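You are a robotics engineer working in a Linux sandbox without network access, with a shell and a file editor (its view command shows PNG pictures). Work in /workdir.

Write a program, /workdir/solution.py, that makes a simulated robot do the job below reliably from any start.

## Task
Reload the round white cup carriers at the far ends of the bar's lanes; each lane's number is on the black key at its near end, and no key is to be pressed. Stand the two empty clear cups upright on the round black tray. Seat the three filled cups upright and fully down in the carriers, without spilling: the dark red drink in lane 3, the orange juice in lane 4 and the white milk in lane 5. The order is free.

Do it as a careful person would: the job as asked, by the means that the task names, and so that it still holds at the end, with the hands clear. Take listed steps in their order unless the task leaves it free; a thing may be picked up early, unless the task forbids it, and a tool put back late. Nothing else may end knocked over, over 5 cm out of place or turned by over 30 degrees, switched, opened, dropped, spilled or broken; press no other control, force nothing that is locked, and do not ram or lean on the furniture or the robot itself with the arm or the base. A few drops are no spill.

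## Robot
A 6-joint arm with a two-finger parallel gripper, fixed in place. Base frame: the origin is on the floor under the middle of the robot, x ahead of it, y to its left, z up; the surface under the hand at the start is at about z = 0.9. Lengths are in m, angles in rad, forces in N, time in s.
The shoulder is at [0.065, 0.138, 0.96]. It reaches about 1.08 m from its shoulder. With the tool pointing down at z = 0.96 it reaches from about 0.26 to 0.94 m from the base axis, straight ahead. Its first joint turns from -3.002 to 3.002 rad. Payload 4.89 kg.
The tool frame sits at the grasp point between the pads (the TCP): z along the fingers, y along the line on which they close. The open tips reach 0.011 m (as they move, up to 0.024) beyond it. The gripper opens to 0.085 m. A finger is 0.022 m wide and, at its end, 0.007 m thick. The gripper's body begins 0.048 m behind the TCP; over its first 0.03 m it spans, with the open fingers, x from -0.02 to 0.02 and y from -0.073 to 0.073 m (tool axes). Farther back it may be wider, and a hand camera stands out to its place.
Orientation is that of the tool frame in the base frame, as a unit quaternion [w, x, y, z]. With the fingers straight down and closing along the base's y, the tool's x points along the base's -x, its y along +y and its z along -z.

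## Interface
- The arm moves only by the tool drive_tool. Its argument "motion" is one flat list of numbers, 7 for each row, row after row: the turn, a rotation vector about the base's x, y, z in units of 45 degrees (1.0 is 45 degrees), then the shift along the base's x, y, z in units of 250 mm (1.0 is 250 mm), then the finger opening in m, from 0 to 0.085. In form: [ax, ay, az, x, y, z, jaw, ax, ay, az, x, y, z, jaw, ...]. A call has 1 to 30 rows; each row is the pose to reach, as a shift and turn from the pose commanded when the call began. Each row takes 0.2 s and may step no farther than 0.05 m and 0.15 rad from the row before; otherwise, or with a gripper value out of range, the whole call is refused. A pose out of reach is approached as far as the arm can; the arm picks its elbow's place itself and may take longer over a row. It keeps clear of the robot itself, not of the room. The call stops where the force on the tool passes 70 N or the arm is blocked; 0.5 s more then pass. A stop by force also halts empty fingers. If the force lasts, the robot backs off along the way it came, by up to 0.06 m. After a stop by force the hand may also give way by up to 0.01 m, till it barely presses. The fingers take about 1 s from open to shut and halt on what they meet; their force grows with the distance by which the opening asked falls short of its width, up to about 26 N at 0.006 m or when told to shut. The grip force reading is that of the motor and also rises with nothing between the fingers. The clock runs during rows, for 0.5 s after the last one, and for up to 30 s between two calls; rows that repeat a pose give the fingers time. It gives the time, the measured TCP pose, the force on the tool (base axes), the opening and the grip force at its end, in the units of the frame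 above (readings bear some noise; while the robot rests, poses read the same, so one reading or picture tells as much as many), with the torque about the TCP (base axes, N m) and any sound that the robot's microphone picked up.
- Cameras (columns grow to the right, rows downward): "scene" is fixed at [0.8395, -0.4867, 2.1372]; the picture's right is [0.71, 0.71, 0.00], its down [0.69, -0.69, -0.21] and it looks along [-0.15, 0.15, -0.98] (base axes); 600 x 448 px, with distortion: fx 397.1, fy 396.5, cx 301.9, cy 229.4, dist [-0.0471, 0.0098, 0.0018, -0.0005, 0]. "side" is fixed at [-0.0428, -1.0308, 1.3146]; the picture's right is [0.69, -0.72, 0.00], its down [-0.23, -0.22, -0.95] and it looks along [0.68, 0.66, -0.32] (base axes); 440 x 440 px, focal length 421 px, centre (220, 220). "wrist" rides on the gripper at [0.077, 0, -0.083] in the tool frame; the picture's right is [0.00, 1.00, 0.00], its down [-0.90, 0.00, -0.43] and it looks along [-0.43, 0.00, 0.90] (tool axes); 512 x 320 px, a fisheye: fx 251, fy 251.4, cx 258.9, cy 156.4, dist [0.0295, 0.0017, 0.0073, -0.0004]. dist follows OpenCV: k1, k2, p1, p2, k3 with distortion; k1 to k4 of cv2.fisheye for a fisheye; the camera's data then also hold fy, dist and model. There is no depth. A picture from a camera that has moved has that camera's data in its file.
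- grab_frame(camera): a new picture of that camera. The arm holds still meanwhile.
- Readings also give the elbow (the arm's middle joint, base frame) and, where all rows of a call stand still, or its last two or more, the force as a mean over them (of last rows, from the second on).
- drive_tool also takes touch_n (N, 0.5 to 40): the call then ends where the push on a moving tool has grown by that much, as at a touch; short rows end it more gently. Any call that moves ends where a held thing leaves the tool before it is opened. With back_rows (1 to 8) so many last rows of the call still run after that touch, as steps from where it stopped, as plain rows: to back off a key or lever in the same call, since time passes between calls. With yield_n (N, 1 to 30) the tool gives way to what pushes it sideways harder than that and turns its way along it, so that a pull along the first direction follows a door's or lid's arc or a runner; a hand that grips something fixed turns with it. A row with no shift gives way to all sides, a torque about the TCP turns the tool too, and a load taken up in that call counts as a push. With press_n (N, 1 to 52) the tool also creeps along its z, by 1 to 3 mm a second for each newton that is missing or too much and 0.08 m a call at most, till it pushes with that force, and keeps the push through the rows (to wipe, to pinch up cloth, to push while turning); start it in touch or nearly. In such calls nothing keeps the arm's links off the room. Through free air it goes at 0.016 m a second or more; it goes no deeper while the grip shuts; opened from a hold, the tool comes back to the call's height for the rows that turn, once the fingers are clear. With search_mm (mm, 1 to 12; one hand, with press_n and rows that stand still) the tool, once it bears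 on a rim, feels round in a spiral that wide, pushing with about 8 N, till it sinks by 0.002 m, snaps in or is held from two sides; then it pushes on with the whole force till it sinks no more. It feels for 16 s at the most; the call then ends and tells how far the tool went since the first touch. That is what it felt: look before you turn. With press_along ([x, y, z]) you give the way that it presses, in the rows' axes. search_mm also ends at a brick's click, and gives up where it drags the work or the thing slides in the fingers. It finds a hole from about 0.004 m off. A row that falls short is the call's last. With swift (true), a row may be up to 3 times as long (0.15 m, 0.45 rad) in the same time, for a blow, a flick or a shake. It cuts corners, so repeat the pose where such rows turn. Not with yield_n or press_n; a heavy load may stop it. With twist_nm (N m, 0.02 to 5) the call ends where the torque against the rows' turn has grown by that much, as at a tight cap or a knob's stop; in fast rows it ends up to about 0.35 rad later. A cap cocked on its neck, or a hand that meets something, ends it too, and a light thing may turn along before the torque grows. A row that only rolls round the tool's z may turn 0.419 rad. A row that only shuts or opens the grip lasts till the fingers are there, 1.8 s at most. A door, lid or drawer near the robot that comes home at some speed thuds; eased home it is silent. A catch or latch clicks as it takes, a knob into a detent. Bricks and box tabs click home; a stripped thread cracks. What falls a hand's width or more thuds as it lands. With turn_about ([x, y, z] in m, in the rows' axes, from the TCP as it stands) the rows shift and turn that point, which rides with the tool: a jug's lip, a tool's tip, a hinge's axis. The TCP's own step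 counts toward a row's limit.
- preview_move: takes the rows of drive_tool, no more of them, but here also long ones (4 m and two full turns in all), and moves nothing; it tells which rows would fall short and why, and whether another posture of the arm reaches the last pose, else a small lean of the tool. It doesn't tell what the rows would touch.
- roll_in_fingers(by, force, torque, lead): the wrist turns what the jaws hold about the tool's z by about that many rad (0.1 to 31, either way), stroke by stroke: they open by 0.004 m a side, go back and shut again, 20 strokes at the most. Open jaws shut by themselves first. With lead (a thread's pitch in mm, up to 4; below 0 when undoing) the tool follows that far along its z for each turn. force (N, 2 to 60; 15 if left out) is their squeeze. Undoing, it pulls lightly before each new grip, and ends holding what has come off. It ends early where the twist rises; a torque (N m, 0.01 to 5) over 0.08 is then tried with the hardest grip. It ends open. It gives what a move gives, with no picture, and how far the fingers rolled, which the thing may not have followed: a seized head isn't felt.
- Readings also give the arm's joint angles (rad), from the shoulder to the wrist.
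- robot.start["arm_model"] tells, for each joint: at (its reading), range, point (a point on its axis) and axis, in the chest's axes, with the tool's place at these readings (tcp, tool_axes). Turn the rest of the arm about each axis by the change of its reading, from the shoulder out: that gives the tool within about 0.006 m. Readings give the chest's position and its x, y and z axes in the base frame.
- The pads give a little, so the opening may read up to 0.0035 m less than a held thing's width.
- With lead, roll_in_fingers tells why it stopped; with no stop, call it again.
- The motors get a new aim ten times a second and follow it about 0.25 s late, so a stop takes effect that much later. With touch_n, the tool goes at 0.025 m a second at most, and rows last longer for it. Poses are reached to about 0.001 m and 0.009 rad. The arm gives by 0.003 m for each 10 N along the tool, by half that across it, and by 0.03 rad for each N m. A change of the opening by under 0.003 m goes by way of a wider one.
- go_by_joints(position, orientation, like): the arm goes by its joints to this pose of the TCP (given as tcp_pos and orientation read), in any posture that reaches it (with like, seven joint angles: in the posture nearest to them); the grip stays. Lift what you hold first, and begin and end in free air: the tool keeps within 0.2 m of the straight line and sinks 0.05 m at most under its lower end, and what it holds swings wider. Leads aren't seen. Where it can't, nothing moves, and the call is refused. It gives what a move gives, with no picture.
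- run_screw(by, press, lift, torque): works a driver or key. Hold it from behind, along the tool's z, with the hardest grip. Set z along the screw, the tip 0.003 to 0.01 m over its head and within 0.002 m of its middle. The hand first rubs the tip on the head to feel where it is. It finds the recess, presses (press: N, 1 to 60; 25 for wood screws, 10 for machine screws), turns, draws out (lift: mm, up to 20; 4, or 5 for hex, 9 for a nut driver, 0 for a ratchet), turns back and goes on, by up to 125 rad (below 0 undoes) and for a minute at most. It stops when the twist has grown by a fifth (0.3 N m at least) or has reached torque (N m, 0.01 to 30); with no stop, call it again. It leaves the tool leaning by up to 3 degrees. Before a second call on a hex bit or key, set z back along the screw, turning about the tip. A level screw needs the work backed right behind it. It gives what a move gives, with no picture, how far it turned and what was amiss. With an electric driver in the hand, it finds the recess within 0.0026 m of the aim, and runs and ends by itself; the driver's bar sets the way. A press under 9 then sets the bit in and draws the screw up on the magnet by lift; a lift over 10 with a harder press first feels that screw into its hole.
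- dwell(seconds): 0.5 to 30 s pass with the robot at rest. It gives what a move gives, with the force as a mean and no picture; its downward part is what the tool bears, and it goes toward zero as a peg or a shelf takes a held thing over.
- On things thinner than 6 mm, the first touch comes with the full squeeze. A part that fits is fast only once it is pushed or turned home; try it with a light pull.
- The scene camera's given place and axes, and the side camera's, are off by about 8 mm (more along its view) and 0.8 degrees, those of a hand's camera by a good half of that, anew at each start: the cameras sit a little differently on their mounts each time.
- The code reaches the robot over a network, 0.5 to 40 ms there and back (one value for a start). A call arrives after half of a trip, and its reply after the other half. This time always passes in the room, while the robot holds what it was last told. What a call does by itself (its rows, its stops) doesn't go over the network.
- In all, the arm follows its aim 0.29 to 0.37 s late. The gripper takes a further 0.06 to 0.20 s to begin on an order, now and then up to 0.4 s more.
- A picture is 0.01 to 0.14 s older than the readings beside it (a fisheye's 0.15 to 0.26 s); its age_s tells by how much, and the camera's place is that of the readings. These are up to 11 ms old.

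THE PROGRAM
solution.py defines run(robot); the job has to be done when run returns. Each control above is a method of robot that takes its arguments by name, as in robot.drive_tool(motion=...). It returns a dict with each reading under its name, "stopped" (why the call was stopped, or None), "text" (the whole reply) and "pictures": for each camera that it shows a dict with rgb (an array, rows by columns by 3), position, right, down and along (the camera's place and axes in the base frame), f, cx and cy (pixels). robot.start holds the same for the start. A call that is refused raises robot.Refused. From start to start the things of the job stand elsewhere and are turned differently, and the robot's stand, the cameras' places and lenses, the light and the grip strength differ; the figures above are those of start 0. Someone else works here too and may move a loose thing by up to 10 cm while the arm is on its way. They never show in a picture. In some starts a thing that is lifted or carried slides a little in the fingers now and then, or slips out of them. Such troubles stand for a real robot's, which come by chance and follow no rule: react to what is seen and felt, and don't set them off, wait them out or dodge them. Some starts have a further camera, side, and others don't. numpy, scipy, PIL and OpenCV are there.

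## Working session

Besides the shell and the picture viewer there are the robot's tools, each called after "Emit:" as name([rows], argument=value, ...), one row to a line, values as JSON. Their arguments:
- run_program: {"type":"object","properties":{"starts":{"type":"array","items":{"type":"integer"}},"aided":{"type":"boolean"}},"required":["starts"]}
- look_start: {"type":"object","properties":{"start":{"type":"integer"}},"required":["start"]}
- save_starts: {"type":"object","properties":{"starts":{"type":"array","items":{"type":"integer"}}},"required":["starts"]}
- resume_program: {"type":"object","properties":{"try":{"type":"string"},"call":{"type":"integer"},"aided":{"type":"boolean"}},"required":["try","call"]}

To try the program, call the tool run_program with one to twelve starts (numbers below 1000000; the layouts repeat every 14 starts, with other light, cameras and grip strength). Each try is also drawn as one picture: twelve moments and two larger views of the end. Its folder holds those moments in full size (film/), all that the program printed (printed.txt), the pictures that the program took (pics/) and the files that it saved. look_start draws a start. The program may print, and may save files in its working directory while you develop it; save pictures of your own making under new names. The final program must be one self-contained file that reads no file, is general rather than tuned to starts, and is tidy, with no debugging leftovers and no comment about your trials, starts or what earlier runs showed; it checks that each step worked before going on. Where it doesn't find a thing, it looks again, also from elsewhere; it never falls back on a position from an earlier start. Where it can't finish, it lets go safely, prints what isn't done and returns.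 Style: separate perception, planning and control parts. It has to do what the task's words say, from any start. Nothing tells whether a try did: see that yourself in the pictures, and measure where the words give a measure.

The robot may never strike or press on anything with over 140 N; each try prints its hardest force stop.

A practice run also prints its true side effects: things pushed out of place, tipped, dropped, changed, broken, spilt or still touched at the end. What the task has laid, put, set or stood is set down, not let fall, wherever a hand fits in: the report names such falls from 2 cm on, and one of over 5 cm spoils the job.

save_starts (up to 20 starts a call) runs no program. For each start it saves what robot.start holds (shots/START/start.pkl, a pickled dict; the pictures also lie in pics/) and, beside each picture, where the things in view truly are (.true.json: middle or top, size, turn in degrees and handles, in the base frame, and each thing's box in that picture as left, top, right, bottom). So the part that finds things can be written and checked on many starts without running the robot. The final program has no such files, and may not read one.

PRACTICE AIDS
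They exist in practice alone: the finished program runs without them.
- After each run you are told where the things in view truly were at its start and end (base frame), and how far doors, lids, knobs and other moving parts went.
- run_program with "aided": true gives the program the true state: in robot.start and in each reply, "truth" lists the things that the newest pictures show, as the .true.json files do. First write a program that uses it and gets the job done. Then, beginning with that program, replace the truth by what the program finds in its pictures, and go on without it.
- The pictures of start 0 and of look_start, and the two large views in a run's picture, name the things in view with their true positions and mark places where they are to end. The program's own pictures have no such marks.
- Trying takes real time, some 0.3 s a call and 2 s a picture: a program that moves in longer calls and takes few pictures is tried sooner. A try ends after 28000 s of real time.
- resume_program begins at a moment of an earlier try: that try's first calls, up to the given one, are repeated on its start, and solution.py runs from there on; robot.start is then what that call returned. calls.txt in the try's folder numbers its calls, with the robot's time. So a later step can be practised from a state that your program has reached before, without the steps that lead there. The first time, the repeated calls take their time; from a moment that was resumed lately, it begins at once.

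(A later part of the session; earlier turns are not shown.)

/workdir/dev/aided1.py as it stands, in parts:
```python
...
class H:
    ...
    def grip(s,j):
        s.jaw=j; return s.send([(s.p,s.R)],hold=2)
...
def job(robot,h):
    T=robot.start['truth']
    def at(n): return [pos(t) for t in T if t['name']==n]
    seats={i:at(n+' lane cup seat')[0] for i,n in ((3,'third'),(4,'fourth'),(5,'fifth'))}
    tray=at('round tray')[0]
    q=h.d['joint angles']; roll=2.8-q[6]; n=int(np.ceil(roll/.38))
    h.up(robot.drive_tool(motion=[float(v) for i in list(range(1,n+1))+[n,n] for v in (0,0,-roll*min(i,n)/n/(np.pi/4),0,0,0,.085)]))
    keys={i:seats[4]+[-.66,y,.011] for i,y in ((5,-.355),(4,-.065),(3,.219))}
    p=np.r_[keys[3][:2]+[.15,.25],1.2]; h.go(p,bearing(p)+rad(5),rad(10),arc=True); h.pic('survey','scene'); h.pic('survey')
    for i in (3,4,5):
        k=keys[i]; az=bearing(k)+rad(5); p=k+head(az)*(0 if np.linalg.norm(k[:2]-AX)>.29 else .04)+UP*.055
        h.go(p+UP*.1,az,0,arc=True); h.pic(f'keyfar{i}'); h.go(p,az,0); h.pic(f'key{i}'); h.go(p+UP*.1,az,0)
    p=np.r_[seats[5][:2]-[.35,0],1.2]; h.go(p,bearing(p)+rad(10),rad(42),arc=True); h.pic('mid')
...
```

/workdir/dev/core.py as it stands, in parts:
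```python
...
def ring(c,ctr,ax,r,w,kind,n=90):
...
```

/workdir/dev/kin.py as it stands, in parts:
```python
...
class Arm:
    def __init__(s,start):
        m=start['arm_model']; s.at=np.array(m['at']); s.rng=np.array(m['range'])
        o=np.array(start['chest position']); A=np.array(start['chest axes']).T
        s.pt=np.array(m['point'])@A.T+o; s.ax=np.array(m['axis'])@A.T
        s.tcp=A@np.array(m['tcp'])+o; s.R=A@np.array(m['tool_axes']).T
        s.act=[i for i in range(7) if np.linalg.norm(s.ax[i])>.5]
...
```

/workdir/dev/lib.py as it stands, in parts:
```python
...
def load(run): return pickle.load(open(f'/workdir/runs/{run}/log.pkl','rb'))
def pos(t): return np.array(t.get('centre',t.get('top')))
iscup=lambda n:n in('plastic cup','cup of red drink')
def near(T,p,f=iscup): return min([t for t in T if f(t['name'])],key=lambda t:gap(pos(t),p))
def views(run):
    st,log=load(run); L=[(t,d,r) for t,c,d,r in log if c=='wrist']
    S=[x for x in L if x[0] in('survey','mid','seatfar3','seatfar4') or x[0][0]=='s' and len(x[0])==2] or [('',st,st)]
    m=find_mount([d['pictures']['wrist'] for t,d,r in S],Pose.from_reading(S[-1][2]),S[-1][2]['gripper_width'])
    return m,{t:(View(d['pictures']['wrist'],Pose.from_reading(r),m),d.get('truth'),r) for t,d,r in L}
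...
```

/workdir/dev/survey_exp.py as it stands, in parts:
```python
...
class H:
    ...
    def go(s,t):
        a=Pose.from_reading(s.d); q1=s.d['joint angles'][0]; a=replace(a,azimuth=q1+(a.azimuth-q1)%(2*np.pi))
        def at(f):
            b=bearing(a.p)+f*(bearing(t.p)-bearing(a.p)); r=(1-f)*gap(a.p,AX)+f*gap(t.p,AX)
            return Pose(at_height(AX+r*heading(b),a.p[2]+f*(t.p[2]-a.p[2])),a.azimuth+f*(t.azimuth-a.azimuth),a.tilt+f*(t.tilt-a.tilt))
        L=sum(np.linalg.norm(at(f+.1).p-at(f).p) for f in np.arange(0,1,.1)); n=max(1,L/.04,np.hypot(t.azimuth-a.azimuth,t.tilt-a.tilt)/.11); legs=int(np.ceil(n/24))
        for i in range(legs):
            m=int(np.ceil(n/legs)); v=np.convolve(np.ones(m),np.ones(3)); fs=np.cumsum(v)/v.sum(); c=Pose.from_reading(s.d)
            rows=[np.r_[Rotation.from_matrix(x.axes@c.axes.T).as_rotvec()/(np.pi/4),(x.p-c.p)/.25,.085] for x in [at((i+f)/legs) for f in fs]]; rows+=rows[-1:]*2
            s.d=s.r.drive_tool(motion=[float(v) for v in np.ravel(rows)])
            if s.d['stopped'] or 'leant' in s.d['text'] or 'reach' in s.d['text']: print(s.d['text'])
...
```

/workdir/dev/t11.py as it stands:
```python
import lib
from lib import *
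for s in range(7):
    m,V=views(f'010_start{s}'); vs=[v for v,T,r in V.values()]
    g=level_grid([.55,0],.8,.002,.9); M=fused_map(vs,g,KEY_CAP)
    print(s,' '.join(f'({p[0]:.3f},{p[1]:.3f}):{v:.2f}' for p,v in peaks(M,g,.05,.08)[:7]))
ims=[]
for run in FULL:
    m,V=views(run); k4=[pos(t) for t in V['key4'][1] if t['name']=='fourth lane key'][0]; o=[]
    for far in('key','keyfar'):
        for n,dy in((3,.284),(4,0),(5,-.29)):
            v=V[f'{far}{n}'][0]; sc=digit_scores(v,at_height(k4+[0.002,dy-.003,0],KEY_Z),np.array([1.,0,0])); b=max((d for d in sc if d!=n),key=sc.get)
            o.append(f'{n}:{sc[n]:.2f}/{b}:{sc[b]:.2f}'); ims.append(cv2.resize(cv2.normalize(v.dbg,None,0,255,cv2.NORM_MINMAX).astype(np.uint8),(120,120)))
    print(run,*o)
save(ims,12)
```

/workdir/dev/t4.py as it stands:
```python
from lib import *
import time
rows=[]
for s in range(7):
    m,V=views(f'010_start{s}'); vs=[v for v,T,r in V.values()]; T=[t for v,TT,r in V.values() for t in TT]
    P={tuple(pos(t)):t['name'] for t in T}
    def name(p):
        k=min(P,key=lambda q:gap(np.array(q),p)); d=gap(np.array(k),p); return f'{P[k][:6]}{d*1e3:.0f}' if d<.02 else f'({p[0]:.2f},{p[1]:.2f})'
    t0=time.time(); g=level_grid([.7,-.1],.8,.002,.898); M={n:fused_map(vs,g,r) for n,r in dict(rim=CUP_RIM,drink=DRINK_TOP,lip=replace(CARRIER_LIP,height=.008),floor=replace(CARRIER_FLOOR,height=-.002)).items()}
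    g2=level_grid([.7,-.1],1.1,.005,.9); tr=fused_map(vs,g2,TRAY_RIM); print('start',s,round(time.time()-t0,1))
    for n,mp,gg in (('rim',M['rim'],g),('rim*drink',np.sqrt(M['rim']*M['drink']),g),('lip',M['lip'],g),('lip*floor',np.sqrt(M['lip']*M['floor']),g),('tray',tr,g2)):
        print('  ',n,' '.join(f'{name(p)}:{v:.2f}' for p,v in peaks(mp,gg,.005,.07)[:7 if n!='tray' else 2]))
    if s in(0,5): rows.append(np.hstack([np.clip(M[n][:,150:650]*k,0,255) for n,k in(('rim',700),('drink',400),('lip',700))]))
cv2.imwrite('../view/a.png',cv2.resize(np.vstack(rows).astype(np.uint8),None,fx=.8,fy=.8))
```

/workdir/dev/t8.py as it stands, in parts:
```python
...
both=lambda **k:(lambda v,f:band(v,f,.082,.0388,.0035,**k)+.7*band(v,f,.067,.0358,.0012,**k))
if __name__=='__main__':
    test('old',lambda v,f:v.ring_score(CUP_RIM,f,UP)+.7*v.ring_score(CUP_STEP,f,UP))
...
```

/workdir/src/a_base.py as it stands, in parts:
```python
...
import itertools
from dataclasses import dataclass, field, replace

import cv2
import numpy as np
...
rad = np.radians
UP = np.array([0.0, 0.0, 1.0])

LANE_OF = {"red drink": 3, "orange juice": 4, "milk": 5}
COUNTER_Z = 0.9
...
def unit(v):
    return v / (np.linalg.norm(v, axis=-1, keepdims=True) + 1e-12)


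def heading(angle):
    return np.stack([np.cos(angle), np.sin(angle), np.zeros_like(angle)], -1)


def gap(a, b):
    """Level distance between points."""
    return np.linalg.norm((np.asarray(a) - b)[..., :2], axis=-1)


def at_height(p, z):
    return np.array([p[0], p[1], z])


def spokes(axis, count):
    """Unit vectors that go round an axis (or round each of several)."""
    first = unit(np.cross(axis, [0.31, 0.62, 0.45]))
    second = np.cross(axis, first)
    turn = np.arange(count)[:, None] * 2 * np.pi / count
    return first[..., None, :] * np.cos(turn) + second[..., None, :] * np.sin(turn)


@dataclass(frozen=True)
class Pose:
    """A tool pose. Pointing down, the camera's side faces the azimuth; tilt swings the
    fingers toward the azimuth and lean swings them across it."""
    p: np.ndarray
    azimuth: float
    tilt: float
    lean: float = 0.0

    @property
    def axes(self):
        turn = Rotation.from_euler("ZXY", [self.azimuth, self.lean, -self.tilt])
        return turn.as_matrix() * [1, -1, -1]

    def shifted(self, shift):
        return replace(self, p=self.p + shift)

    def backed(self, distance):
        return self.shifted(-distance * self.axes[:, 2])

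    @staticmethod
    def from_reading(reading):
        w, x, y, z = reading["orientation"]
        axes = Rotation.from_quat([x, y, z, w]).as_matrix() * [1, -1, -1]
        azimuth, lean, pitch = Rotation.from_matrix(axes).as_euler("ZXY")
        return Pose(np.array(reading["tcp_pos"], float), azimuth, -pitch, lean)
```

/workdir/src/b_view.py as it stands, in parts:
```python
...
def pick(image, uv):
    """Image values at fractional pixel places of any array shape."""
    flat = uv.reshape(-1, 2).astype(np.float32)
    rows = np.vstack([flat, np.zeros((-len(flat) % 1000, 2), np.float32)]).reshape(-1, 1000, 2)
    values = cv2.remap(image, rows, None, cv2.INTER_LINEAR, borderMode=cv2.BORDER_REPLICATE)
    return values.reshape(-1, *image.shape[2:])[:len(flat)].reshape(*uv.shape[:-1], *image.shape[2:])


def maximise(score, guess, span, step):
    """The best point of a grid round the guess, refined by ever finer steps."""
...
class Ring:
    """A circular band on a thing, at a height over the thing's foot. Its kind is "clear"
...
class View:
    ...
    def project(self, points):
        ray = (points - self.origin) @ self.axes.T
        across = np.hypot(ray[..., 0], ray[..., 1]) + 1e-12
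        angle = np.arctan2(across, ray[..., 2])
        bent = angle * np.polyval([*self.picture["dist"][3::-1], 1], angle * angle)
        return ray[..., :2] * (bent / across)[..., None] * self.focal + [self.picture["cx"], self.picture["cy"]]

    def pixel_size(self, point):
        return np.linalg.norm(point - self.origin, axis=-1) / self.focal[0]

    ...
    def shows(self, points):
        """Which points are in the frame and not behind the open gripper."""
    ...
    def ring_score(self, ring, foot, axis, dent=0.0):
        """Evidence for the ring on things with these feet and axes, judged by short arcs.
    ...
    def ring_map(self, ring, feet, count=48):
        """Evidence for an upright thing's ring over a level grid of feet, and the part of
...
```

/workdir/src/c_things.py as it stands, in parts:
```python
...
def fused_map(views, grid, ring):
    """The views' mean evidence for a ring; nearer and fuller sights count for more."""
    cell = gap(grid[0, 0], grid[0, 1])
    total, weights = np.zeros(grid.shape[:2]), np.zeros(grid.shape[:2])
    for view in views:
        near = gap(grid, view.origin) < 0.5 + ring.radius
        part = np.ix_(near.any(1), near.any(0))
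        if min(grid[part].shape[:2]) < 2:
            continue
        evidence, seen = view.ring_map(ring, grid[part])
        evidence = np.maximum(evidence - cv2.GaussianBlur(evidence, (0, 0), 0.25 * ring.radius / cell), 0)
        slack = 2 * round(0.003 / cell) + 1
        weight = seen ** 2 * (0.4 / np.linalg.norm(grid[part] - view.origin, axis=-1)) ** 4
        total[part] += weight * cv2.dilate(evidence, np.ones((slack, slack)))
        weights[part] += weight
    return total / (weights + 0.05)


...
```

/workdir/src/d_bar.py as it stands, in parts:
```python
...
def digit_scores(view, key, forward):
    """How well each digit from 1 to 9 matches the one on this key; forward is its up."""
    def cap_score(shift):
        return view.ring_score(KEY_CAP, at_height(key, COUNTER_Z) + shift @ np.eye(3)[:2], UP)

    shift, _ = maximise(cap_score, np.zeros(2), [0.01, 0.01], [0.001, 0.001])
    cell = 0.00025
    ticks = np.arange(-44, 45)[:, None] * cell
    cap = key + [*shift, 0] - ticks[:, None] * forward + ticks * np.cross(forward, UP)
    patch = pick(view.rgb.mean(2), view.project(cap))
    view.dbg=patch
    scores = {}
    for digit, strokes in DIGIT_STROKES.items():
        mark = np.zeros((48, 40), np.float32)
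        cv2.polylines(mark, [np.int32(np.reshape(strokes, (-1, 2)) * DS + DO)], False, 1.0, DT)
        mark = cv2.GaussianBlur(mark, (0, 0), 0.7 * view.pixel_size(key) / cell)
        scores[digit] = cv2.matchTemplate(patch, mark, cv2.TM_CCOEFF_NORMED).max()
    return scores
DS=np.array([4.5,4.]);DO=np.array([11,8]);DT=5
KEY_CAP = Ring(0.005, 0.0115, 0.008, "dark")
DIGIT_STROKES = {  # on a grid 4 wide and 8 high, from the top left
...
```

View /workdir/view/a.png

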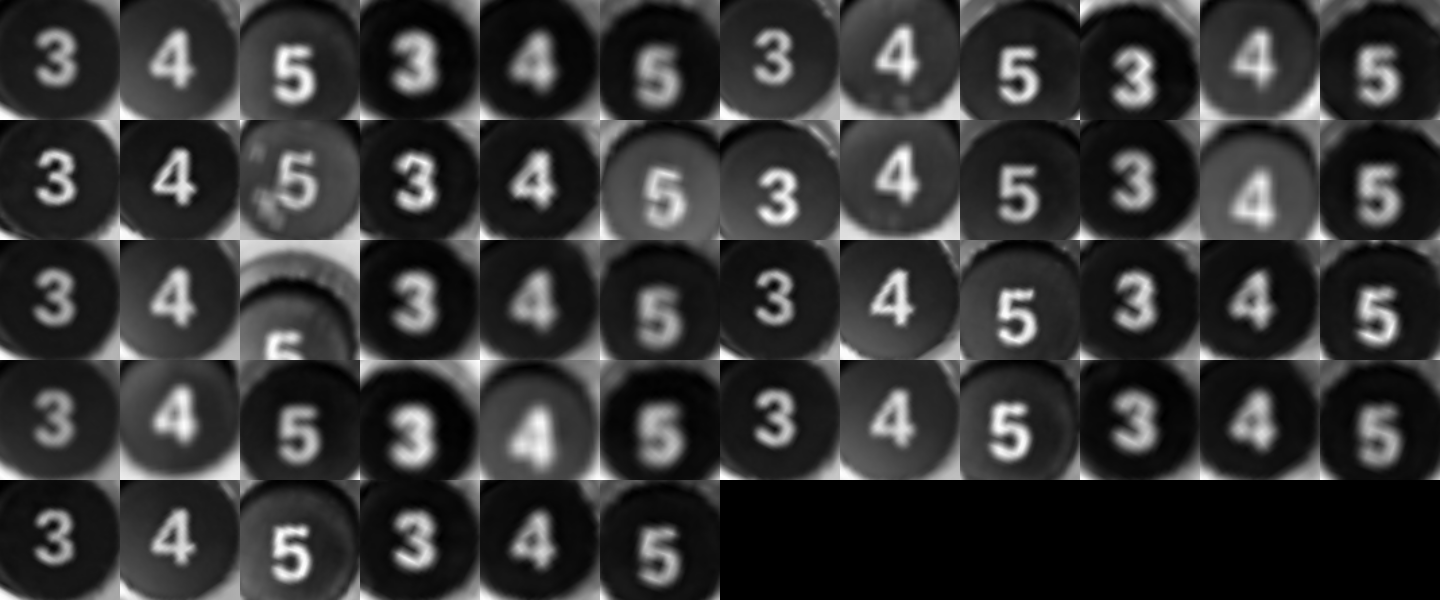

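```bash
cd /workdir; python3 - <<'E'
s=open('/workdir/src/d_bar.py').read()
a=s.index("    def cap_score"); b=s.index("    patch = ")
s=s[:a]+'''    cell = 0.00025
    ticks = np.arange(-72, 73)[:, None] * cell
    cap = key - ticks[:, None] * forward + ticks * np.cross(forward, UP)
'''+s[b:]
s=s.replace('KEY_CAP = Ring(0.005, 0.0115, 0.008, "dark")','KEY_CAP = Ring(0.005, 0.015, 0.011, "dark")')
open('/workdir/src/d_bar.py','w').write(s)
s=open('/workdir/src/c_things.py').read()
s=s.replace("0.25 * ring.radius / cell","max(0.25 * ring.radius, 2 * ring.width) / cell")
open('/workdir/src/c_things.py','w').write(s)
E
cd dev; python3 t11.py; sed -i 's/drink=DRINK_TOP/drink=drink_top(.063)/' t4.py; python3 t4.py | grep -v 'lip\*'
```

```text
0 (0.348,-0.236):0.52 (0.342,0.056):0.50 (0.344,0.336):0.47 (0.232,-0.222):0.35 (0.640,0.496):0.34 (0.780,0.244):0.33 (0.556,-0.646):0.32
1 (0.346,0.240):0.53 (0.346,-0.336):0.51 (0.342,-0.048):0.49 (0.348,0.514):0.44 (0.350,0.772):0.43 (0.230,-0.226):0.35 (0.374,0.050):0.33
2 (0.348,-0.234):0.54 (0.340,0.056):0.50 (0.344,0.342):0.49 (0.234,-0.224):0.34 (0.578,-0.678):0.31 (0.374,0.684):0.30 (0.292,0.256):0.30
3 (0.346,0.156):0.51 (0.350,-0.134):0.51 (0.348,0.438):0.48 (0.234,-0.226):0.35 (0.616,-0.694):0.32 (0.626,0.486):0.31 (0.296,0.256):0.29
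4 (0.348,-0.132):0.51 (0.346,0.442):0.49 (0.342,0.160):0.43 (0.346,0.714):0.36 (0.236,-0.224):0.36 (0.376,0.534):0.31 (0.380,-0.042):0.31
5 (0.348,0.158):0.51 (0.348,0.440):0.50 (0.348,-0.138):0.49 (0.232,-0.228):0.35 (0.380,0.540):0.32 (0.350,0.708):0.31 (0.296,0.252):0.31
6 (0.348,-0.134):0.51 (0.344,0.156):0.50 (0.344,0.438):0.50 (0.630,0.516):0.39 (0.230,-0.224):0.34 (0.540,-0.566):0.34 (0.778,0.264):0.33
003_start3 3:0.90/8:0.78 4:0.84/1:0.73 5:0.87/6:0.80 3:0.91/2:0.82 4:0.89/8:0.84 5:0.89/6:0.84
003_start7 3:0.92/8:0.81 4:0.85/8:0.75 5:0.89/6:0.82 3:0.93/2:0.83 4:0.90/8:0.81 5:0.90/6:0.83
003_start9 3:0.91/8:0.79 4:0.82/1:0.72 5:0.82/6:0.74 3:0.92/2:0.79 4:0.87/8:0.79 5:0.86/6:0.79
005_start1 3:0.91/8:0.79 4:0.86/1:0.76 5:0.86/6:0.77 3:0.93/8:0.80 4:0.86/8:0.82 5:0.90/6:0.82
005_start4 3:0.91/8:0.80 4:0.84/8:0.73 5:0.85/6:0.79 3:0.92/2:0.83 4:0.87/8:0.84 5:0.88/6:0.83
005_start5 3:0.91/8:0.78 4:0.82/1:0.73 5:0.86/6:0.77 3:0.94/2:0.82 4:0.88/8:0.79 5:0.90/6:0.82
005_start8 3:0.92/8:0.81 4:0.87/8:0.77 5:0.88/6:0.84 3:0.92/2:0.83 4:0.89/8:0.85 5:0.89/6:0.85
005_start10 3:0.91/8:0.79 4:0.83/8:0.72 5:0.87/6:0.80 3:0.91/2:0.82 4:0.87/8:0.83 5:0.89/6:0.84
005_start11 3:0.91/8:0.78 4:0.83/1:0.73 5:0.87/6:0.77 3:0.92/2:0.81 4:0.87/8:0.80 5:0.90/6:0.82
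start 0 15.7
   rim plasti3:0.31 plasti4:0.31 cup of4:0.17 (0.93,-0.17):0.16 plasti6:0.14 (0.93,0.11):0.11 (0.42,-0.16):0.10
   rim*drink cup of2:0.23 plasti4:0.20 plasti4:0.17 plasti2:0.09 (0.28,0.32):0.09 (0.42,-0.16):0.08 (0.54,-0.57):0.08
   lip plasti4:0.22 plasti5:0.19 third 5:0.10 (0.54,-0.59):0.05 (0.28,0.24):0.05 (0.51,-0.44):0.05 (0.14,0.47):0.05
   tray round 12:0.36 (0.94,0.26):0.07
start 1 18.9
   rim plasti3:0.41 plasti2:0.32 plasti4:0.20 plasti4:0.17 cup of2:0.15 (0.57,-0.64):0.13 (0.22,0.26):0.11
   rim*drink plasti4:0.22 cup of1:0.19 plasti3:0.15 plasti3:0.11 (0.97,0.03):0.08 (0.29,0.20):0.08 (0.22,0.30):0.08
   lip plasti5:0.22 plasti4:0.16 third 4:0.14 (1.01,0.52):0.07 (0.17,-0.28):0.06 (1.08,-0.26):0.05 (0.58,-0.66):0.05
   tray round 5:0.44 (0.81,0.17):0.07
start 2 14.8
   rim plasti4:0.41 plasti4:0.34 plasti4:0.25 plasti6:0.15 (0.93,-0.17):0.14 cup of3:0.11 (0.51,-0.45):0.11
   rim*drink plasti4:0.21 cup of3:0.19 plasti6:0.18 plasti2:0.13 (0.23,0.31):0.10 plasti4:0.08 (0.87,-0.75):0.08
   lip plasti6:0.25 plasti5:0.19 third 7:0.14 (0.77,-0.62):0.09 (0.27,-0.43):0.08 (0.16,0.25):0.07 (1.00,0.62):0.07
   tray round 7:0.35 (0.82,0.26):0.08
start 3 13.1
   rim plasti3:0.32 plasti2:0.28 plasti3:0.15 plasti5:0.14 cup of2:0.13 (0.94,0.19):0.12 (0.94,0.65):0.10
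   rim*drink cup of2:0.20 plasti1:0.19 plasti4:0.14 plasti3:0.10 plasti5:0.08 (0.19,0.22):0.08 (0.24,0.30):0.08
   lip plasti2:0.21 plasti2:0.17 third 2:0.07 (0.58,-0.59):0.05 (0.16,0.22):0.04 (0.61,-0.27):0.04 (0.28,-0.42):0.04
   tray round 9:0.42 (0.46,0.38):0.08
start 4 12.9
   rim plasti2:0.31 plasti4:0.28 plasti2:0.18 plasti4:0.16 (0.94,0.18):0.14 (0.94,-0.09):0.10 cup of3:0.10
   rim*drink cup of1:0.18 plasti3:0.16 plasti4:0.15 plasti3:0.10 plasti2:0.10 (0.94,0.65):0.07 (0.31,-0.06):0.07
   lip plasti2:0.25 plasti3:0.21 third 1:0.07 (0.61,-0.54):0.07 (0.17,-0.28):0.05 (0.22,0.25):0.05 (0.24,-0.37):0.05
   tray round 10:0.40 (0.46,0.39):0.08
start 5 11.2
   rim plasti3:0.36 cup of2:0.30 plasti3:0.27 plasti2:0.23 plasti3:0.21 (1.12,-0.50):0.16 (0.94,0.64):0.13
   rim*drink cup of4:0.25 plasti1:0.23 plasti4:0.16 plasti3:0.12 plasti4:0.11 (1.12,-0.51):0.09 (0.29,-0.40):0.08
   lip plasti3:0.25 plasti3:0.23 third 1:0.10 (0.21,-0.28):0.07 (0.57,-0.59):0.07 (0.27,0.41):0.05 (0.58,-0.67):0.05
   tray round 6:0.46 (0.46,0.38):0.08
start 6 16.5
   rim cup of0:0.36 plasti1:0.27 plasti1:0.25 plasti6:0.22 plasti4:0.17 (0.46,-0.49):0.10 (0.20,-0.43):0.10
   rim*drink cup of2:0.28 plasti3:0.20 plasti4:0.15 plasti4:0.12 plasti3:0.09 (0.28,0.28):0.08 (1.12,-0.49):0.07
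   lip plasti5:0.26 plasti3:0.26 third 10:0.08 (0.27,-0.30):0.06 (0.41,-0.55):0.05 (0.22,-0.42):0.05 (0.29,-0.44):0.05
   tray round 11:0.46 (0.46,0.38):0.09
```

```bash
cd /workdir; rm src/d_bar.py; cat > src/c_things.py <<'E'


# ------------------------------------------------------------------ perception: things

CUP_RIM = Ring(0.082, 0.0388, 0.0035, "clear")
CUP_STEP = Ring(0.067, 0.0358, 0.0012, "clear")
CUP_BASE = Ring(0.003, 0.0265, 0.0012, "clear")
CARRIER_LIP = Ring(0.010, 0.0387, 0.002, "bright")
CARRIER_FLOOR = Ring(0.0, 0.0295, 0.002, "edge")
TRAY_RIM = Ring(0.018, 0.175, 0.009, "dark")
KEY_CAP = Ring(0.0, 0.015, 0.011, "dark")
SEAT_Z, TRAY_Z, KEY_Z = COUNTER_Z - 0.004, COUNTER_Z + 0.004, COUNTER_Z + 0.007
DENT_PER_NEWTON = 0.0047
CUP_SEEN = 0.3  # the least score of a cup that is taken to be there

DIGIT_STROKES = {  # on a grid 4 wide and 8 high, from the top left
    1: [0.5, 1, 2.3, 0, 2.3, 8],
    2: [0, 1, 1.5, 0, 3, 0.2, 3.8, 1.8, 3.3, 3.6, 0, 8, 4, 8],
    3: [0, 0.5, 2, 0, 3.6, 1, 3.5, 2.8, 1.4, 3.8, 3.4, 4.4, 4, 6, 3.2, 7.6, 1.8, 8, 0, 7.4],
    4: [3.1, 8, 3.1, 0, -0.2, 5.8, 4.4, 5.8],
    5: [3.6, 0, 0.5, 0, 0.3, 3.4, 2.2, 3.1, 3.7, 4.2, 3.9, 6.2, 3, 7.7, 1.6, 8, 0, 7.4],
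    6: [3.6, 0.3, 2, 0, 0.5, 1.5, 0, 5, 0.7, 7.5, 2.2, 8, 3.8, 6.8, 3.8, 4.4, 2.2, 3.2, 0.2, 4.4],
    7: [0, 0, 4, 0, 1.4, 8],
    8: [2, 3.8, 0.4, 2.6, 0.4, 0.9, 2, 0, 3.6, 0.9, 3.6, 2.6, 0, 5.2, 0.2, 7.2, 2, 8, 3.8, 7.2, 4, 5.2, 2, 3.8],
    9: [0.4, 7.7, 2, 8, 3.5, 6.5, 4, 3, 3.3, 0.5, 1.8, 0, 0.2, 1.2, 0.2, 3.6, 1.8, 4.8, 3.8, 3.6],
}


@dataclass(frozen=True, eq=False)
class Cup:
    """A cup: the middle of its foot, its axis toward the mouth, its drink and the drink's level."""
    foot: np.ndarray
    axis: np.ndarray = field(default_factory=UP.copy)
    drink: str = None
    level: float = None

    @property
    def lean(self):
        return np.arccos(np.clip(self.axis[2], -1, 1))

    def point(self, height):
        return self.foot + height * self.axis

    def carried(self, start, end):
        """Where the cup is once the tool that holds it has gone from one pose to another."""
        turn = end.axes @ start.axes.T
        return replace(self, foot=end.p + turn @ (self.foot - start.p), axis=turn @ self.axis)


def drink_top(level):
    return Ring(level, 0.0262 + 0.1 * level, 0.0, "edge")


def level_grid(centre, half, cell):
    """Points of a level square round the centre; columns run along x and rows along y."""
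    ticks = np.arange(-round(half / cell), round(half / cell) + 1) * cell
    return centre + np.stack([*np.meshgrid(ticks, ticks), np.zeros((len(ticks), len(ticks)))], -1)


def peaks(evidence, grid, least, spacing=0.07, count=12):
    """The places of a map's local maxima, best first."""
    evidence, found = evidence.copy(), []
    while evidence.max() > least and len(found) < count:
        found.append(grid[np.unravel_index(evidence.argmax(), evidence.shape)])
        evidence[gap(grid, found[-1]) < spacing] = 0
    return found


def fused_map(views, grid, ring):
    """The views' mean evidence for a ring, over that of the texture round it. Nearer and
    fuller sights count for more."""
    cell = gap(grid[0, 0], grid[0, 1])
    slack = np.ones((2 * round(0.003 / cell) + 1,) * 2)
    total, weights = np.zeros((2, *grid.shape[:2]))
    for view in views:
        near = gap(grid, view.origin) < 0.5 + ring.radius
        part = np.ix_(near.any(1), near.any(0))
        if min(grid[part].shape[:2]) < 2:
            continue
        evidence, seen = view.ring_map(ring, grid[part])
        evidence -= cv2.GaussianBlur(evidence, (0, 0), max(0.25 * ring.radius, 2 * ring.width) / cell)
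        weight = seen ** 2 * (0.4 / np.linalg.norm(grid[part] - view.origin, axis=-1)) ** 4
        total[part] += weight * cv2.dilate(evidence.clip(0), slack)
        weights[part] += weight
    return total / (weights + 0.05)


def cup_spots(views, around, reach, count=12):
    """Likely feet of upright cups, best first."""
    grid = level_grid(at_height(around, COUNTER_Z), reach + 0.05, 0.002 if reach > 0.3 else 0.0015)
    rim, drink = fused_map(views, grid, CUP_RIM), fused_map(views, grid, drink_top(0.064))
    return peaks((rim + np.sqrt(rim * drink)) * (gap(grid, around) < reach), grid, 0.1, count=count)


def fit_cup(views, cup, reach, depth, pitch=0.0, roll=0.0, squeeze=0.0):
    """The cup's pose that fits the views best, and its score. The cup may be off by reach
    across the last view and by depth along it, and turned by pitch about the closing line
    and by roll across it. Squeeze is the grip force on it."""
    last, pivot = views[-1], cup.point(CUP_STEP.height)
    sight, closing = unit(pivot - last.origin), last.pose.axes[:, 1]
    ways = np.array([unit(np.cross(closing, sight)), closing, sight])
    turns = np.array([unit(np.cross(cup.axis, closing)), closing])
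    cell, dent = max(1.3 * last.pixel_size(pivot), 0.0008), DENT_PER_NEWTON * squeeze

    def posed(x):
        axis = unit(cup.axis + x[..., 3:] @ turns) if x.shape[-1] > 3 else cup.axis
        return pivot + x[..., :3] @ ways - CUP_STEP.height * axis, axis

    def mouth_score(x):
        return np.mean([view.ring_score(ring, *posed(x), dent) for view in views for ring in (CUP_RIM, CUP_STEP)], 0)

    def score(x):
        foot, axis = posed(x)
        if cup.level:
            lower = [0.25 * view.ring_score(drink_top(cup.level), foot + cup.level * (axis - UP), UP, dent)
                     for view in views]
        else:
            lower = [0.5 * view.ring_score(CUP_BASE, foot, axis) for view in views]
        return mouth_score(x) + np.mean(lower, 0) - 0.1 * np.linalg.norm(x[..., 3:], axis=-1)

    x, _ = maximise(score if cup.level else mouth_score, np.zeros(3), [reach, reach, depth], [cell, cell, 0.002])
    if pitch:
        x, _ = maximise(score, np.r_[x, 0, 0], [2 * cell, cell, 0.003, pitch, roll], [cell, cell, 0.0015, 0.04, 0.04])
    foot, axis = posed(x)
    return replace(cup, foot=foot, axis=axis), mouth_score(x)


def with_drink(view, cup):
    """The upright cup with the drink that its colour and rings tell of."""
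    pixels = view.rgb.reshape(-1, 3)
    white = np.median(pixels[pixels.sum(1) >= np.percentile(pixels.sum(1), 70)], 0)
    disc = cup.point(0.06) + np.linspace(0.004, 0.024, 6)[:, None, None] * spokes(UP, 24)
    red, _, blue = np.median(pick(view.rgb, view.project(disc)).reshape(-1, 3), 0) / white
    levels = np.arange(0.05, 0.074, 0.0005)
    tops = [view.ring_score(drink_top(level), cup.foot, UP) for level in levels]
    view.dbg = (red, blue, max(tops), view.ring_score(CUP_BASE, cup.foot, UP))
    if blue < 0.6 * red:
        drink = "orange juice" if red > 0.55 else "red drink"
    elif red > 0.55 and max(tops) > 1.5 * view.ring_score(CUP_BASE, cup.foot, UP):
        drink = "milk"
    else:
        return replace(cup, drink=None, level=None)
    return replace(cup, drink=drink, level=levels[np.argmax(tops)])


def upright_cups(view, around, reach):
    """The upright cups that one near view shows round a place."""
    fits = [fit_cup([view], Cup(spot), 0.006, 0.004) for spot in cup_spots([view], around, reach, count=4)]
    return [with_drink(view, cup) for cup, score in fits if score > CUP_SEEN]


def fit_carrier(view, seat, reach):
    """The middle of a carrier's floor, and the score of its lip."""
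    def score(shift):
        foot = seat + shift @ np.eye(3)[:2]
        return view.ring_score(CARRIER_LIP, foot, UP) + 0.3 * view.ring_score(CARRIER_FLOOR, foot, UP)

    shift, _ = maximise(score, np.zeros(2), [reach, reach], [0.001, 0.001])
    return seat + [*shift, 0], view.ring_score(CARRIER_LIP, seat + [*shift, 0], UP)


def carrier_spots(views, key, forward):
    """Likely places of the carrier at the far end of the lane that begins at this key."""
    grid = level_grid(at_height(key + 0.65 * forward, SEAT_Z), 0.3, 0.002)
    in_lane = (np.abs((grid - key) @ np.cross(UP, forward)) < 0.12) & ((grid - key) @ forward > 0.4)
    return peaks(fused_map(views, grid, CARRIER_LIP) * in_lane, grid, 0.02, count=3)


def find_tray(views, around, reach):
    """The middle of the tray's floor, or None."""
    grid = level_grid(at_height(around, COUNTER_Z), reach + 0.25, 0.005)
    found = peaks(fused_map(views, grid, TRAY_RIM) * (gap(grid, around) < reach), grid, 0.17, count=1)
    return at_height(found[0], TRAY_Z) if found else None


def key_row(views, around, reach):
    """The black keys, which stand in one row along the bar, clearest first."""
    grid = level_grid(at_height(around, KEY_Z), reach, 0.002)
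    evidence = fused_map(views, grid, KEY_CAP)
    spots = peaks(evidence, grid, 0.25)
    rows = [[p for p in spots if abs((p - a) @ np.cross(unit(b - a), UP)) < 0.015]
            for a, b in itertools.combinations(spots[:4], 2)]
    return max(rows, key=lambda row: sum(evidence[gap(grid, p) < 0.001].max() - 0.25 for p in row), default=[])


def digit_scores(view, key, forward):
    """How well each digit matches the one on this key; forward is the digit's up."""
    cell = 0.00025
    ticks = np.arange(-80, 81)[:, None] * cell
    patch = pick(view.rgb.mean(2), view.project(key - ticks[:, None] * forward + ticks * np.cross(forward, UP)))
    scores = {}
    for digit, strokes in DIGIT_STROKES.items():
        mark = np.zeros((48, 40), np.float32)
        cv2.polylines(mark, [np.int32(np.reshape(strokes, (-1, 2)) * [4.5, 4] + [11, 8])], False, 1.0, 5)
        mark = cv2.GaussianBlur(mark, (0, 0), 0.7 * view.pixel_size(key) / cell)
        scores[digit] = cv2.matchTemplate(patch, mark, cv2.TM_CCOEFF_NORMED).max()
    return scores


def number_keys(readings, forward):
    """Lane number to key, from (key, digit scores) pairs; numbers run on along the row."""
    if len(readings) < 2:
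        return {}
    places = np.array([key @ np.cross(UP, forward) for key, _ in readings])
    steps = np.round((places - places.min()) / np.diff(np.sort(places)).min()).astype(int)
    numbers = max((first + sign * steps for first in DIGIT_STROKES for sign in (1, -1)),
                  key=lambda numbers: sum(scores.get(n, 0) for n, (_, scores) in zip(numbers, readings)))
    return {int(n): key for n, (key, _) in zip(numbers, readings)}


def counter_edge(view, key, forward):
    """A point of the counter's near edge, behind this key, or None."""
    line = at_height(key, COUNTER_Z) - np.arange(0.022, 0.12, 0.001)[:, None] * forward
    dark = (pick(view.shade, view.project(line)) < -0.6) & view.shows(line)
    return line[dark.argmax()] if dark.any() else None
E
cat > src/e_plan.py <<'E'


# ------------------------------------------------------------------ planning

GRIP_HEIGHT = 0.058  # of the TCP over a held cup's foot
CARRY_Z = COUNTER_Z + 0.165  # a held cup's foot clears the rims of standing cups
FAR_LOOK, NEAR_LOOK = 0.15, 0.07  # how far the tool stands back from a grasp to look
AMPLE, SCANT = 0.015, 0.002  # clearances
GRIP_TILTS = rad([42, 44, 40, 46, 38, 48, 50, 52, 54, 56])
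SIDES = rad([12, 6, 20, 0, 30, -10, 40, -20, 50, 60, 70])  # of the tool's azimuth from the bearing

# Balls round the open gripper and the camera: tool x, y, z and radius.
HAND_BALLS = np.array(
    [[0, 0, z, 0.042] for z in (-0.11, -0.15, -0.2, -0.26)]
    + [[0, y, -0.066, 0.022] for y in (-0.052, -0.026, 0, 0.026, 0.052)]
    + [[0, s * y, z, r] for s in (-1, 1) for y, z, r in ((0.056, -0.04, 0.017), (0.048, -0.018, 0.012), (0.046, 0.002, 0.011))]
    + [[0.077, 0, -0.095, 0.025], [0.045, 0, -0.11, 0.025]])


class Arm:
    """The arm's reach and body in closed form, from the lengths in the start's arm model."""

    def __init__(self, start):
        model, axes = start["arm_model"], np.array(start["chest axes"])
        joints = np.array(model["point"]) @ axes + start["chest position"]
        tcp = np.array(model["tcp"]) @ axes + start["chest position"]
        ways = np.array(model["axis"]) @ axes
        self.root = joints[0]
        self.upper = np.linalg.norm(np.cross(joints[3] - joints[1], ways[1]))
        self.fore = np.linalg.norm(np.cross(joints[4] - joints[3], ways[1]))
        self.hand = (tcp - joints[5]) @ ways[6]
        self.link = abs((tcp - joints[5]) @ ways[5])
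        self.offset = (tcp - self.hand * ways[6] - self.root) @ ways[1]
        self.roll_limit = model["range"][6][1] - 0.04

    def bearing(self, point):
        return np.arctan2(point[1] - self.root[1], point[0] - self.root[0])

    def swing(self, pose):
        """The first joint's angle."""
        wrist = pose.p - self.hand * pose.axes[:, 2]
        return self.bearing(wrist) - np.arcsin(min(self.offset / gap(wrist, self.root), 1))

    def unwound(self, pose):
        """The pose with its azimuth in the one turn that the last joint covers."""
        swing = self.swing(pose)
        return replace(pose, azimuth=swing + (pose.azimuth - swing) % (2 * np.pi))

    def body(self, pose, spare=0.004):
        """Balls (x, y, z, radius) round arm and hand, or None where the pose is not within
        reach with so much to spare."""
        x, _, z = pose.axes.T
        wrist, across = pose.p - self.hand * z, heading(self.swing(pose) + np.pi / 2)
        outward = np.cross(z, across)
        knuckle = wrist - self.link * unit(outward)
        line = knuckle - self.offset * across - self.root
        span = np.linalg.norm(line)
        if (not 0.25 < span < self.upper + self.fore - spare or gap(wrist, self.root) < 0.26
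                or np.linalg.norm(outward) < 0.25 or np.arccos(np.clip(-x @ unit(outward), -1, 1)) > self.roll_limit):
            return None
        along = (span ** 2 + self.upper ** 2 - self.fore ** 2) / (2 * span)
        elbow = self.root + along * unit(line) + np.sqrt(self.upper ** 2 - along ** 2) * np.cross(unit(line), across)
        shoulder = self.root + self.offset * across
        limbs = [(0.6 * shoulder + 0.4 * (elbow + self.offset * across), elbow + self.offset * across, 0.055),
                 (elbow + self.offset * across, elbow, 0.06), (elbow, self.root + line, 0.045),
                 (self.root + line, knuckle, 0.045), (knuckle - 0.022 * unit(outward), wrist, 0.045)]
        balls = [np.c_[np.linspace(a, b, 7), np.full(7, radius)] for a, b, radius in limbs]
        return np.vstack([*balls, np.c_[pose.p + HAND_BALLS[:, :3] @ pose.axes.T, HAND_BALLS[:, 3]]])

    def raised(self, pose, z):
        """The pose at that height at least, drawn in toward the base till it is in easy reach."""
        pose = replace(pose, p=at_height(pose.p, max(pose.p[2], z)))
        drawn = (pose.shifted(-step * heading(self.bearing(pose.p))) for step in np.arange(0, 0.3, 0.01))
        return next((p for p in drawn if self.body(p, 0.012) is not None), pose)


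@dataclass
class World:
    """What is known of the bar and the things on it."""
    forward: np.ndarray = None  # along the lanes, away from the robot
    edge: np.ndarray = None  # a point of the counter's near edge
    seats: dict = field(default_factory=dict)  # by lane number
    tray: np.ndarray = None
    cups: dict = field(default_factory=dict)  # by name

    def on_tray(self, cup):
        return gap(cup.foot, self.tray) < TRAY_RIM.radius - 0.035

    def in_place(self, cup):
        if cup.drink:
            return gap(cup.point(CUP_RIM.height), self.seats[LANE_OF[cup.drink]]) < 0.006 and cup.lean < rad(6)
        return self.on_tray(cup) and cup.lean < rad(10)

    def posts(self, without=None):
        """Upright posts (x, y, top, radius) that stand for the cups and the tray's rim."""
        posts = [[*cup.point(height)[:2], COUNTER_Z + 0.086, 0.041] for name, cup in self.cups.items()
                 if name != without for height in (0.02, 0.075)]
        if self.tray is not None:
            posts += [[*p[:2], COUNTER_Z + 0.024, 0.005] for p in self.tray + 0.171 * spokes(UP, 72)]
        return np.reshape(posts, (-1, 4))


def grasp_pose(cup, azimuth, tilt):
    """The pose in which the pads pinch an upright cup just under its step."""
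    return Pose(cup.point(GRIP_HEIGHT) - 0.003 * heading(azimuth), azimuth, tilt)


class Planner:
    """Chooses tool poses that are in reach and keep the arm clear of what the world holds."""

    def __init__(self, arm, world):
        self.arm, self.world = arm, world

    def room(self, poses, posts):
        """The least clearance in these poses; -1 where one can't be taken."""
        least = 1.0
        for pose in poses:
            balls = self.arm.body(pose)
            shoulder_end = self.arm.root + 0.208 * heading(self.arm.swing(pose) + np.pi / 2)
            if balls is None or self.world.edge is not None and (shoulder_end - self.world.edge) @ self.world.forward > 0:
                return -1.0
            beside = (gap(balls[:, None], posts) - posts[:, 3]).clip(0)
            above = (balls[:, None, 2] - posts[:, 2]).clip(0)
            least = min(least, (balls[:, 2] - balls[:, 3]).min() - TRAY_Z,
                        (np.hypot(beside, above) - balls[:, 3:]).min(initial=1.0))
        return least

    def choose(self, options):
        """From (room, option) pairs in order of liking, the first with ample room, else the roomiest."""
        best = (-1.0, None)
        for room, option in options:
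            if room >= AMPLE:
                return AMPLE, option
            if room > best[0] + 0.001:
                best = (room, option)
        return best

    def azimuths(self, point):
        return self.arm.bearing(point) + SIDES

    def look(self, point, back):
        """A pose from which to look at a cup's place on the counter."""
        cup, posts = Cup(at_height(point, COUNTER_Z)), self.world.posts()
        poses = (grasp_pose(cup, azimuth, tilt).backed(back + more) for more in (0, 0.05, 0.1, 0.2)
                 for tilt in rad([42, 50, 30, 56, 15, 0]) for azimuth in self.azimuths(point))
        return self.choose((self.room([pose], posts), pose) for pose in poses)[1]

    def key_look(self, key):
        """A pose from which to read a key, which then shows between the fingers."""
        bearing, posts = self.arm.bearing(key), self.world.posts()
        poses = (Pose(at_height(key + out * heading(bearing), COUNTER_Z + 0.11), bearing + side, tilt)
                 for out in (0, 0.04, 0.08) for tilt in rad([0, 20, 40]) for side in SIDES)
        return self.choose((self.room([pose], posts), pose) for pose in poses)[1]

    def grasp(self, name, foot, tilt):
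        """The room and the pose for the hand at this tilt round the named cup, standing there."""
        posts = self.world.posts(name)
        poses = (grasp_pose(Cup(foot), azimuth, tilt) for azimuth in self.azimuths(foot))
        return self.choose((self.room([pose, pose.backed(0.035), pose.shifted(0.03 * UP)], posts), pose) for pose in poses)

    def transfer(self, name, goal):
        """The room and the grasp for taking the named cup to a goal, which takes the same tilt."""
        def option(tilt):
            room, pose = self.grasp(name, self.world.cups[name].foot, tilt)
            return min(room, self.grasp(name, goal, tilt)[0]), pose

        return self.choose(option(tilt) for tilt in GRIP_TILTS)

    def placing(self, name, held, pose, goal):
        """The room and the tool pose that stand the cup, as it is held in this pose, on the
        goal: upright, or as nearly so as the arm's reach allows."""
        posts = self.world.posts(name)
        x, _, z = held.axis @ pose.axes

        def option(azimuth, tilt):
            turned = Pose(pose.p, azimuth, tilt)
            down = turned.shifted(goal - held.carried(pose, turned).foot)
            return self.room([down, down.backed(0.035), down.shifted(0.02 * UP)], posts), down

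        for error in rad([0, 2, -2, 4, -4, 6, -6, 9, -9]):
            room, down = self.choose(option(azimuth, np.arctan2(x, -z) + error) for azimuth in self.azimuths(goal))
            if room > SCANT:
                return room, down
        return -1.0, None

    def tray_spots(self, name):
        """Free places on the tray for the named cup. Those that leave the tray's other half
        free, stand far from the drinks and are near the robot come first."""
        tray, others = self.world.tray, [cup for key, cup in self.world.cups.items() if key != name]
        spots = [p for radius in (0.07, 0.1, 0.035) for p in tray + radius * spokes(UP, 16)]

        def liking(spot):
            apart = min([gap(spot, cup.point(height)) for cup in others for height in (0, 0.08)] + [0.15])
            return 3 * apart - abs(gap(spot, tray) - 0.07) - 0.5 * max(gap(spot, self.arm.root) - 0.75, 0), apart

        return [spot for spot in sorted(spots, key=liking, reverse=True) if liking(spot)[1] > 0.1]

    def goal(self, name, tilt=GRIP_TILTS[0]):
        """Where the named cup's foot is to stand."""
        cup = self.world.cups[name]
        if cup.drink:
            return self.world.seats[LANE_OF[cup.drink]]
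        return self.choose((self.grasp(name, spot, tilt)[0], spot) for spot in self.tray_spots(name))[1]

    def next_cup(self, names):
        """The cup to move next: its goal is free and the arm has room. Those bound farthest
        go first, since they need the flattest grip."""
        def option(name):
            goal = self.goal(name)
            taken = goal is None or any(gap(cup.foot, goal) < 0.07 for key, cup in self.world.cups.items() if key != name)
            return -1.0 if taken else self.transfer(name, goal)[0], name

        def distance(name):
            drink = self.world.cups[name].drink
            return gap(self.world.seats[LANE_OF[drink]], self.arm.root) if drink else 0

        return self.choose(option(name) for name in sorted(names, key=distance, reverse=True))
E
python3 - <<'E'
s=open('/workdir/src/a_base.py').read()
s=s.replace("from dataclasses import dataclass, field, replace\n","from dataclasses import dataclass, field, replace\nfrom functools import cached_property\n").replace("    @property\n    def axes","    @cached_property\n    def axes").replace("@dataclass(frozen=True)\nclass Pose","@dataclass(frozen=True, eq=False)\nclass Pose")
s=s.replace("np.linalg.norm((np.asarray(a) - b)[..., :2], axis=-1)","np.linalg.norm(a[..., :2] - b[..., :2], axis=-1)")
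open('/workdir/src/a_base.py','w').write(s)
E
cat > dev/t12.py <<'E'
from lib import *
import json,time
def world(s):
    st=pickle.load(open(f'/workdir/shots/{s}/start.pkl','rb')); T={}
    for f in glob.glob(f'/workdir/shots/{s}/pics/*.true.json'):
        for t in json.load(open(f))['things']: T[tuple(pos(t))]=t['name']
    at=lambda n:[np.array(p) for p,k in T.items() if k==n]; s3=at('third lane cup seat')[0]
    w=World(np.array([1.,0,0]),s3+[-.695,0,0],{3:s3,4:s3+[.01,-.256,0],5:s3+[.017,-.526,0]},at_height(at('round tray')[0],TRAY_Z))
    rest=sorted([p for p in at('plastic cup') if p[2]>.939],key=lambda p:p[1])
    for n,p in zip(LANE_OF,at('cup of red drink')+rest): w.cups[n]=Cup(p-.041*UP,drink=n)
    w.cups['e1']=Cup(w.seats[4]); w.cups['e2']=Cup(w.seats[5]); return Arm(st),w
if __name__=='__main__':
    for s in range(14):
        arm,w=world(s); P=Planner(arm,w); left=list(w.cups); o=[]; t0=time.time()
        while left:
            room,n=P.next_cup(left)
            if n is None: o.append('STUCK'); break
            g=P.goal(n); r,p=P.transfer(n,g); r2,d=P.placing(n,w.cups[n],p,g); D=lambda a:round(np.degrees(a))
            o.append(f'{n[:3]} {room*1e3:.0f} t{D(p.tilt)} s{D(p.azimuth-arm.bearing(p.p))}/{D(d.azimuth-arm.bearing(d.p))}'); w.cups[n]=replace(w.cups[n],foot=g); left.remove(n)
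        print(s,' | '.join(o),round(time.time()-t0,1))
    st,log=load('005_start5'); arm=Arm(st)
    for t,c,d,r in log:
        if t in('down_f3','over_f3','key4','in_e5'): p=Pose.from_reading(r); b=arm.body(p,0); print(t,r['joint angles'],round(arm.swing(p),3),r['elbow'],b[13] if b is not None else None,[s for s in(.002,.004,.006,.008,.012,.02) if arm.body(p,s) is not None])
E
cd dev; python3 t12.py
```

```text
0 red 15 t42 s12/12 | e1 15 t42 s12/12 | ora 15 t42 s12/12 | e2 15 t42 s12/12 | mil 15 t42 s12/12 0.1
1 red 15 t42 s12/12 | e1 15 t42 s12/12 | ora 15 t42 s12/12 | e2 15 t42 s12/12 | mil 15 t42 s12/12 0.1
2 red 15 t42 s12/12 | e1 15 t42 s12/12 | ora 15 t42 s12/12 | e2 15 t42 s12/12 | mil 15 t42 s12/12 0.1
3 red 15 t42 s12/12 | e1 15 t42 s12/12 | ora 15 t42 s12/12 | e2 15 t42 s12/12 | mil 15 t42 s12/12 0.1
4 red 15 t42 s12/12 | e1 15 t42 s12/12 | ora 15 t42 s20/12 | e2 15 t42 s12/12 | mil 15 t42 s12/12 0.1
5 e1 15 t42 s12/12 | ora 15 t42 s12/12 | e2 15 t42 s12/12 | mil 15 t42 s12/12 | red 15 t42 s12/12 1.0
6 red 15 t42 s12/12 | e1 15 t42 s12/12 | ora 15 t42 s12/12 | e2 15 t42 s12/20 | mil 15 t42 s12/12 0.2
7 red 15 t42 s12/12 | e1 15 t42 s12/12 | ora 15 t42 s12/12 | e2 15 t42 s12/12 | mil 15 t42 s12/12 0.2
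8 red 15 t42 s12/12 | e1 15 t42 s12/12 | ora 15 t42 s12/12 | e2 15 t42 s12/12 | mil 15 t42 s12/12 0.2
9 red 15 t42 s12/12 | e1 15 t42 s12/12 | ora 15 t42 s12/12 | e2 15 t42 s12/60 | mil 15 t42 s12/12 0.2
10 red 15 t42 s12/12 | e1 15 t42 s12/12 | ora 15 t42 s12/12 | e2 15 t42 s12/12 | mil 15 t42 s12/12 0.1
11 red 15 t42 s12/12 | e1 15 t42 s12/12 | ora 15 t42 s12/12 | e2 15 t42 s12/12 | mil 15 t42 s12/12 0.1
12 red 15 t42 s12/12 | e1 15 t42 s12/12 | ora 15 t42 s12/12 | e2 15 t42 s12/20 | mil 15 t42 s12/12 0.1
13 red 15 t42 s12/12 | e1 15 t42 s12/12 | ora 15 t42 s12/12 | e2 15 t42 s12/12 | mil 15 t42 s12/12 0.1
key4 [0.07, -0.41, 0.0, 2.367, 1.965, 1.571, 2.623] 0.071 [-0.1087, -0.0033, 1.3471] [-0.108 -0.012  1.35   0.06 ] [0.002, 0.004, 0.006, 0.008, 0.012, 0.02]
in_e5 [-0.264, 0.925, 0.0, 1.021, 2.634, 1.299, 2.817] -0.264 [0.3927, -0.0817, 1.2151] [ 0.388 -0.089  1.216  0.06 ] [0.002, 0.004, 0.006, 0.008, 0.012, 0.02]
over_f3 [0.271, 1.208, 0.0, 0.457, 2.496, 1.26, 2.873] 0.269 [0.4405, 0.1133, 1.1115] [0.443 0.106 1.111 0.06 ] [0.002, 0.004, 0.006, 0.008, 0.012, 0.02]
down_f3 [0.271, 1.232, 0.0, 0.504, 2.567, 1.267, 2.866] 0.271 [0.4426, 0.1145, 1.101] [0.446 0.107 1.102 0.06 ] [0.002, 0.004, 0.006, 0.008, 0.012, 0.02]
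```

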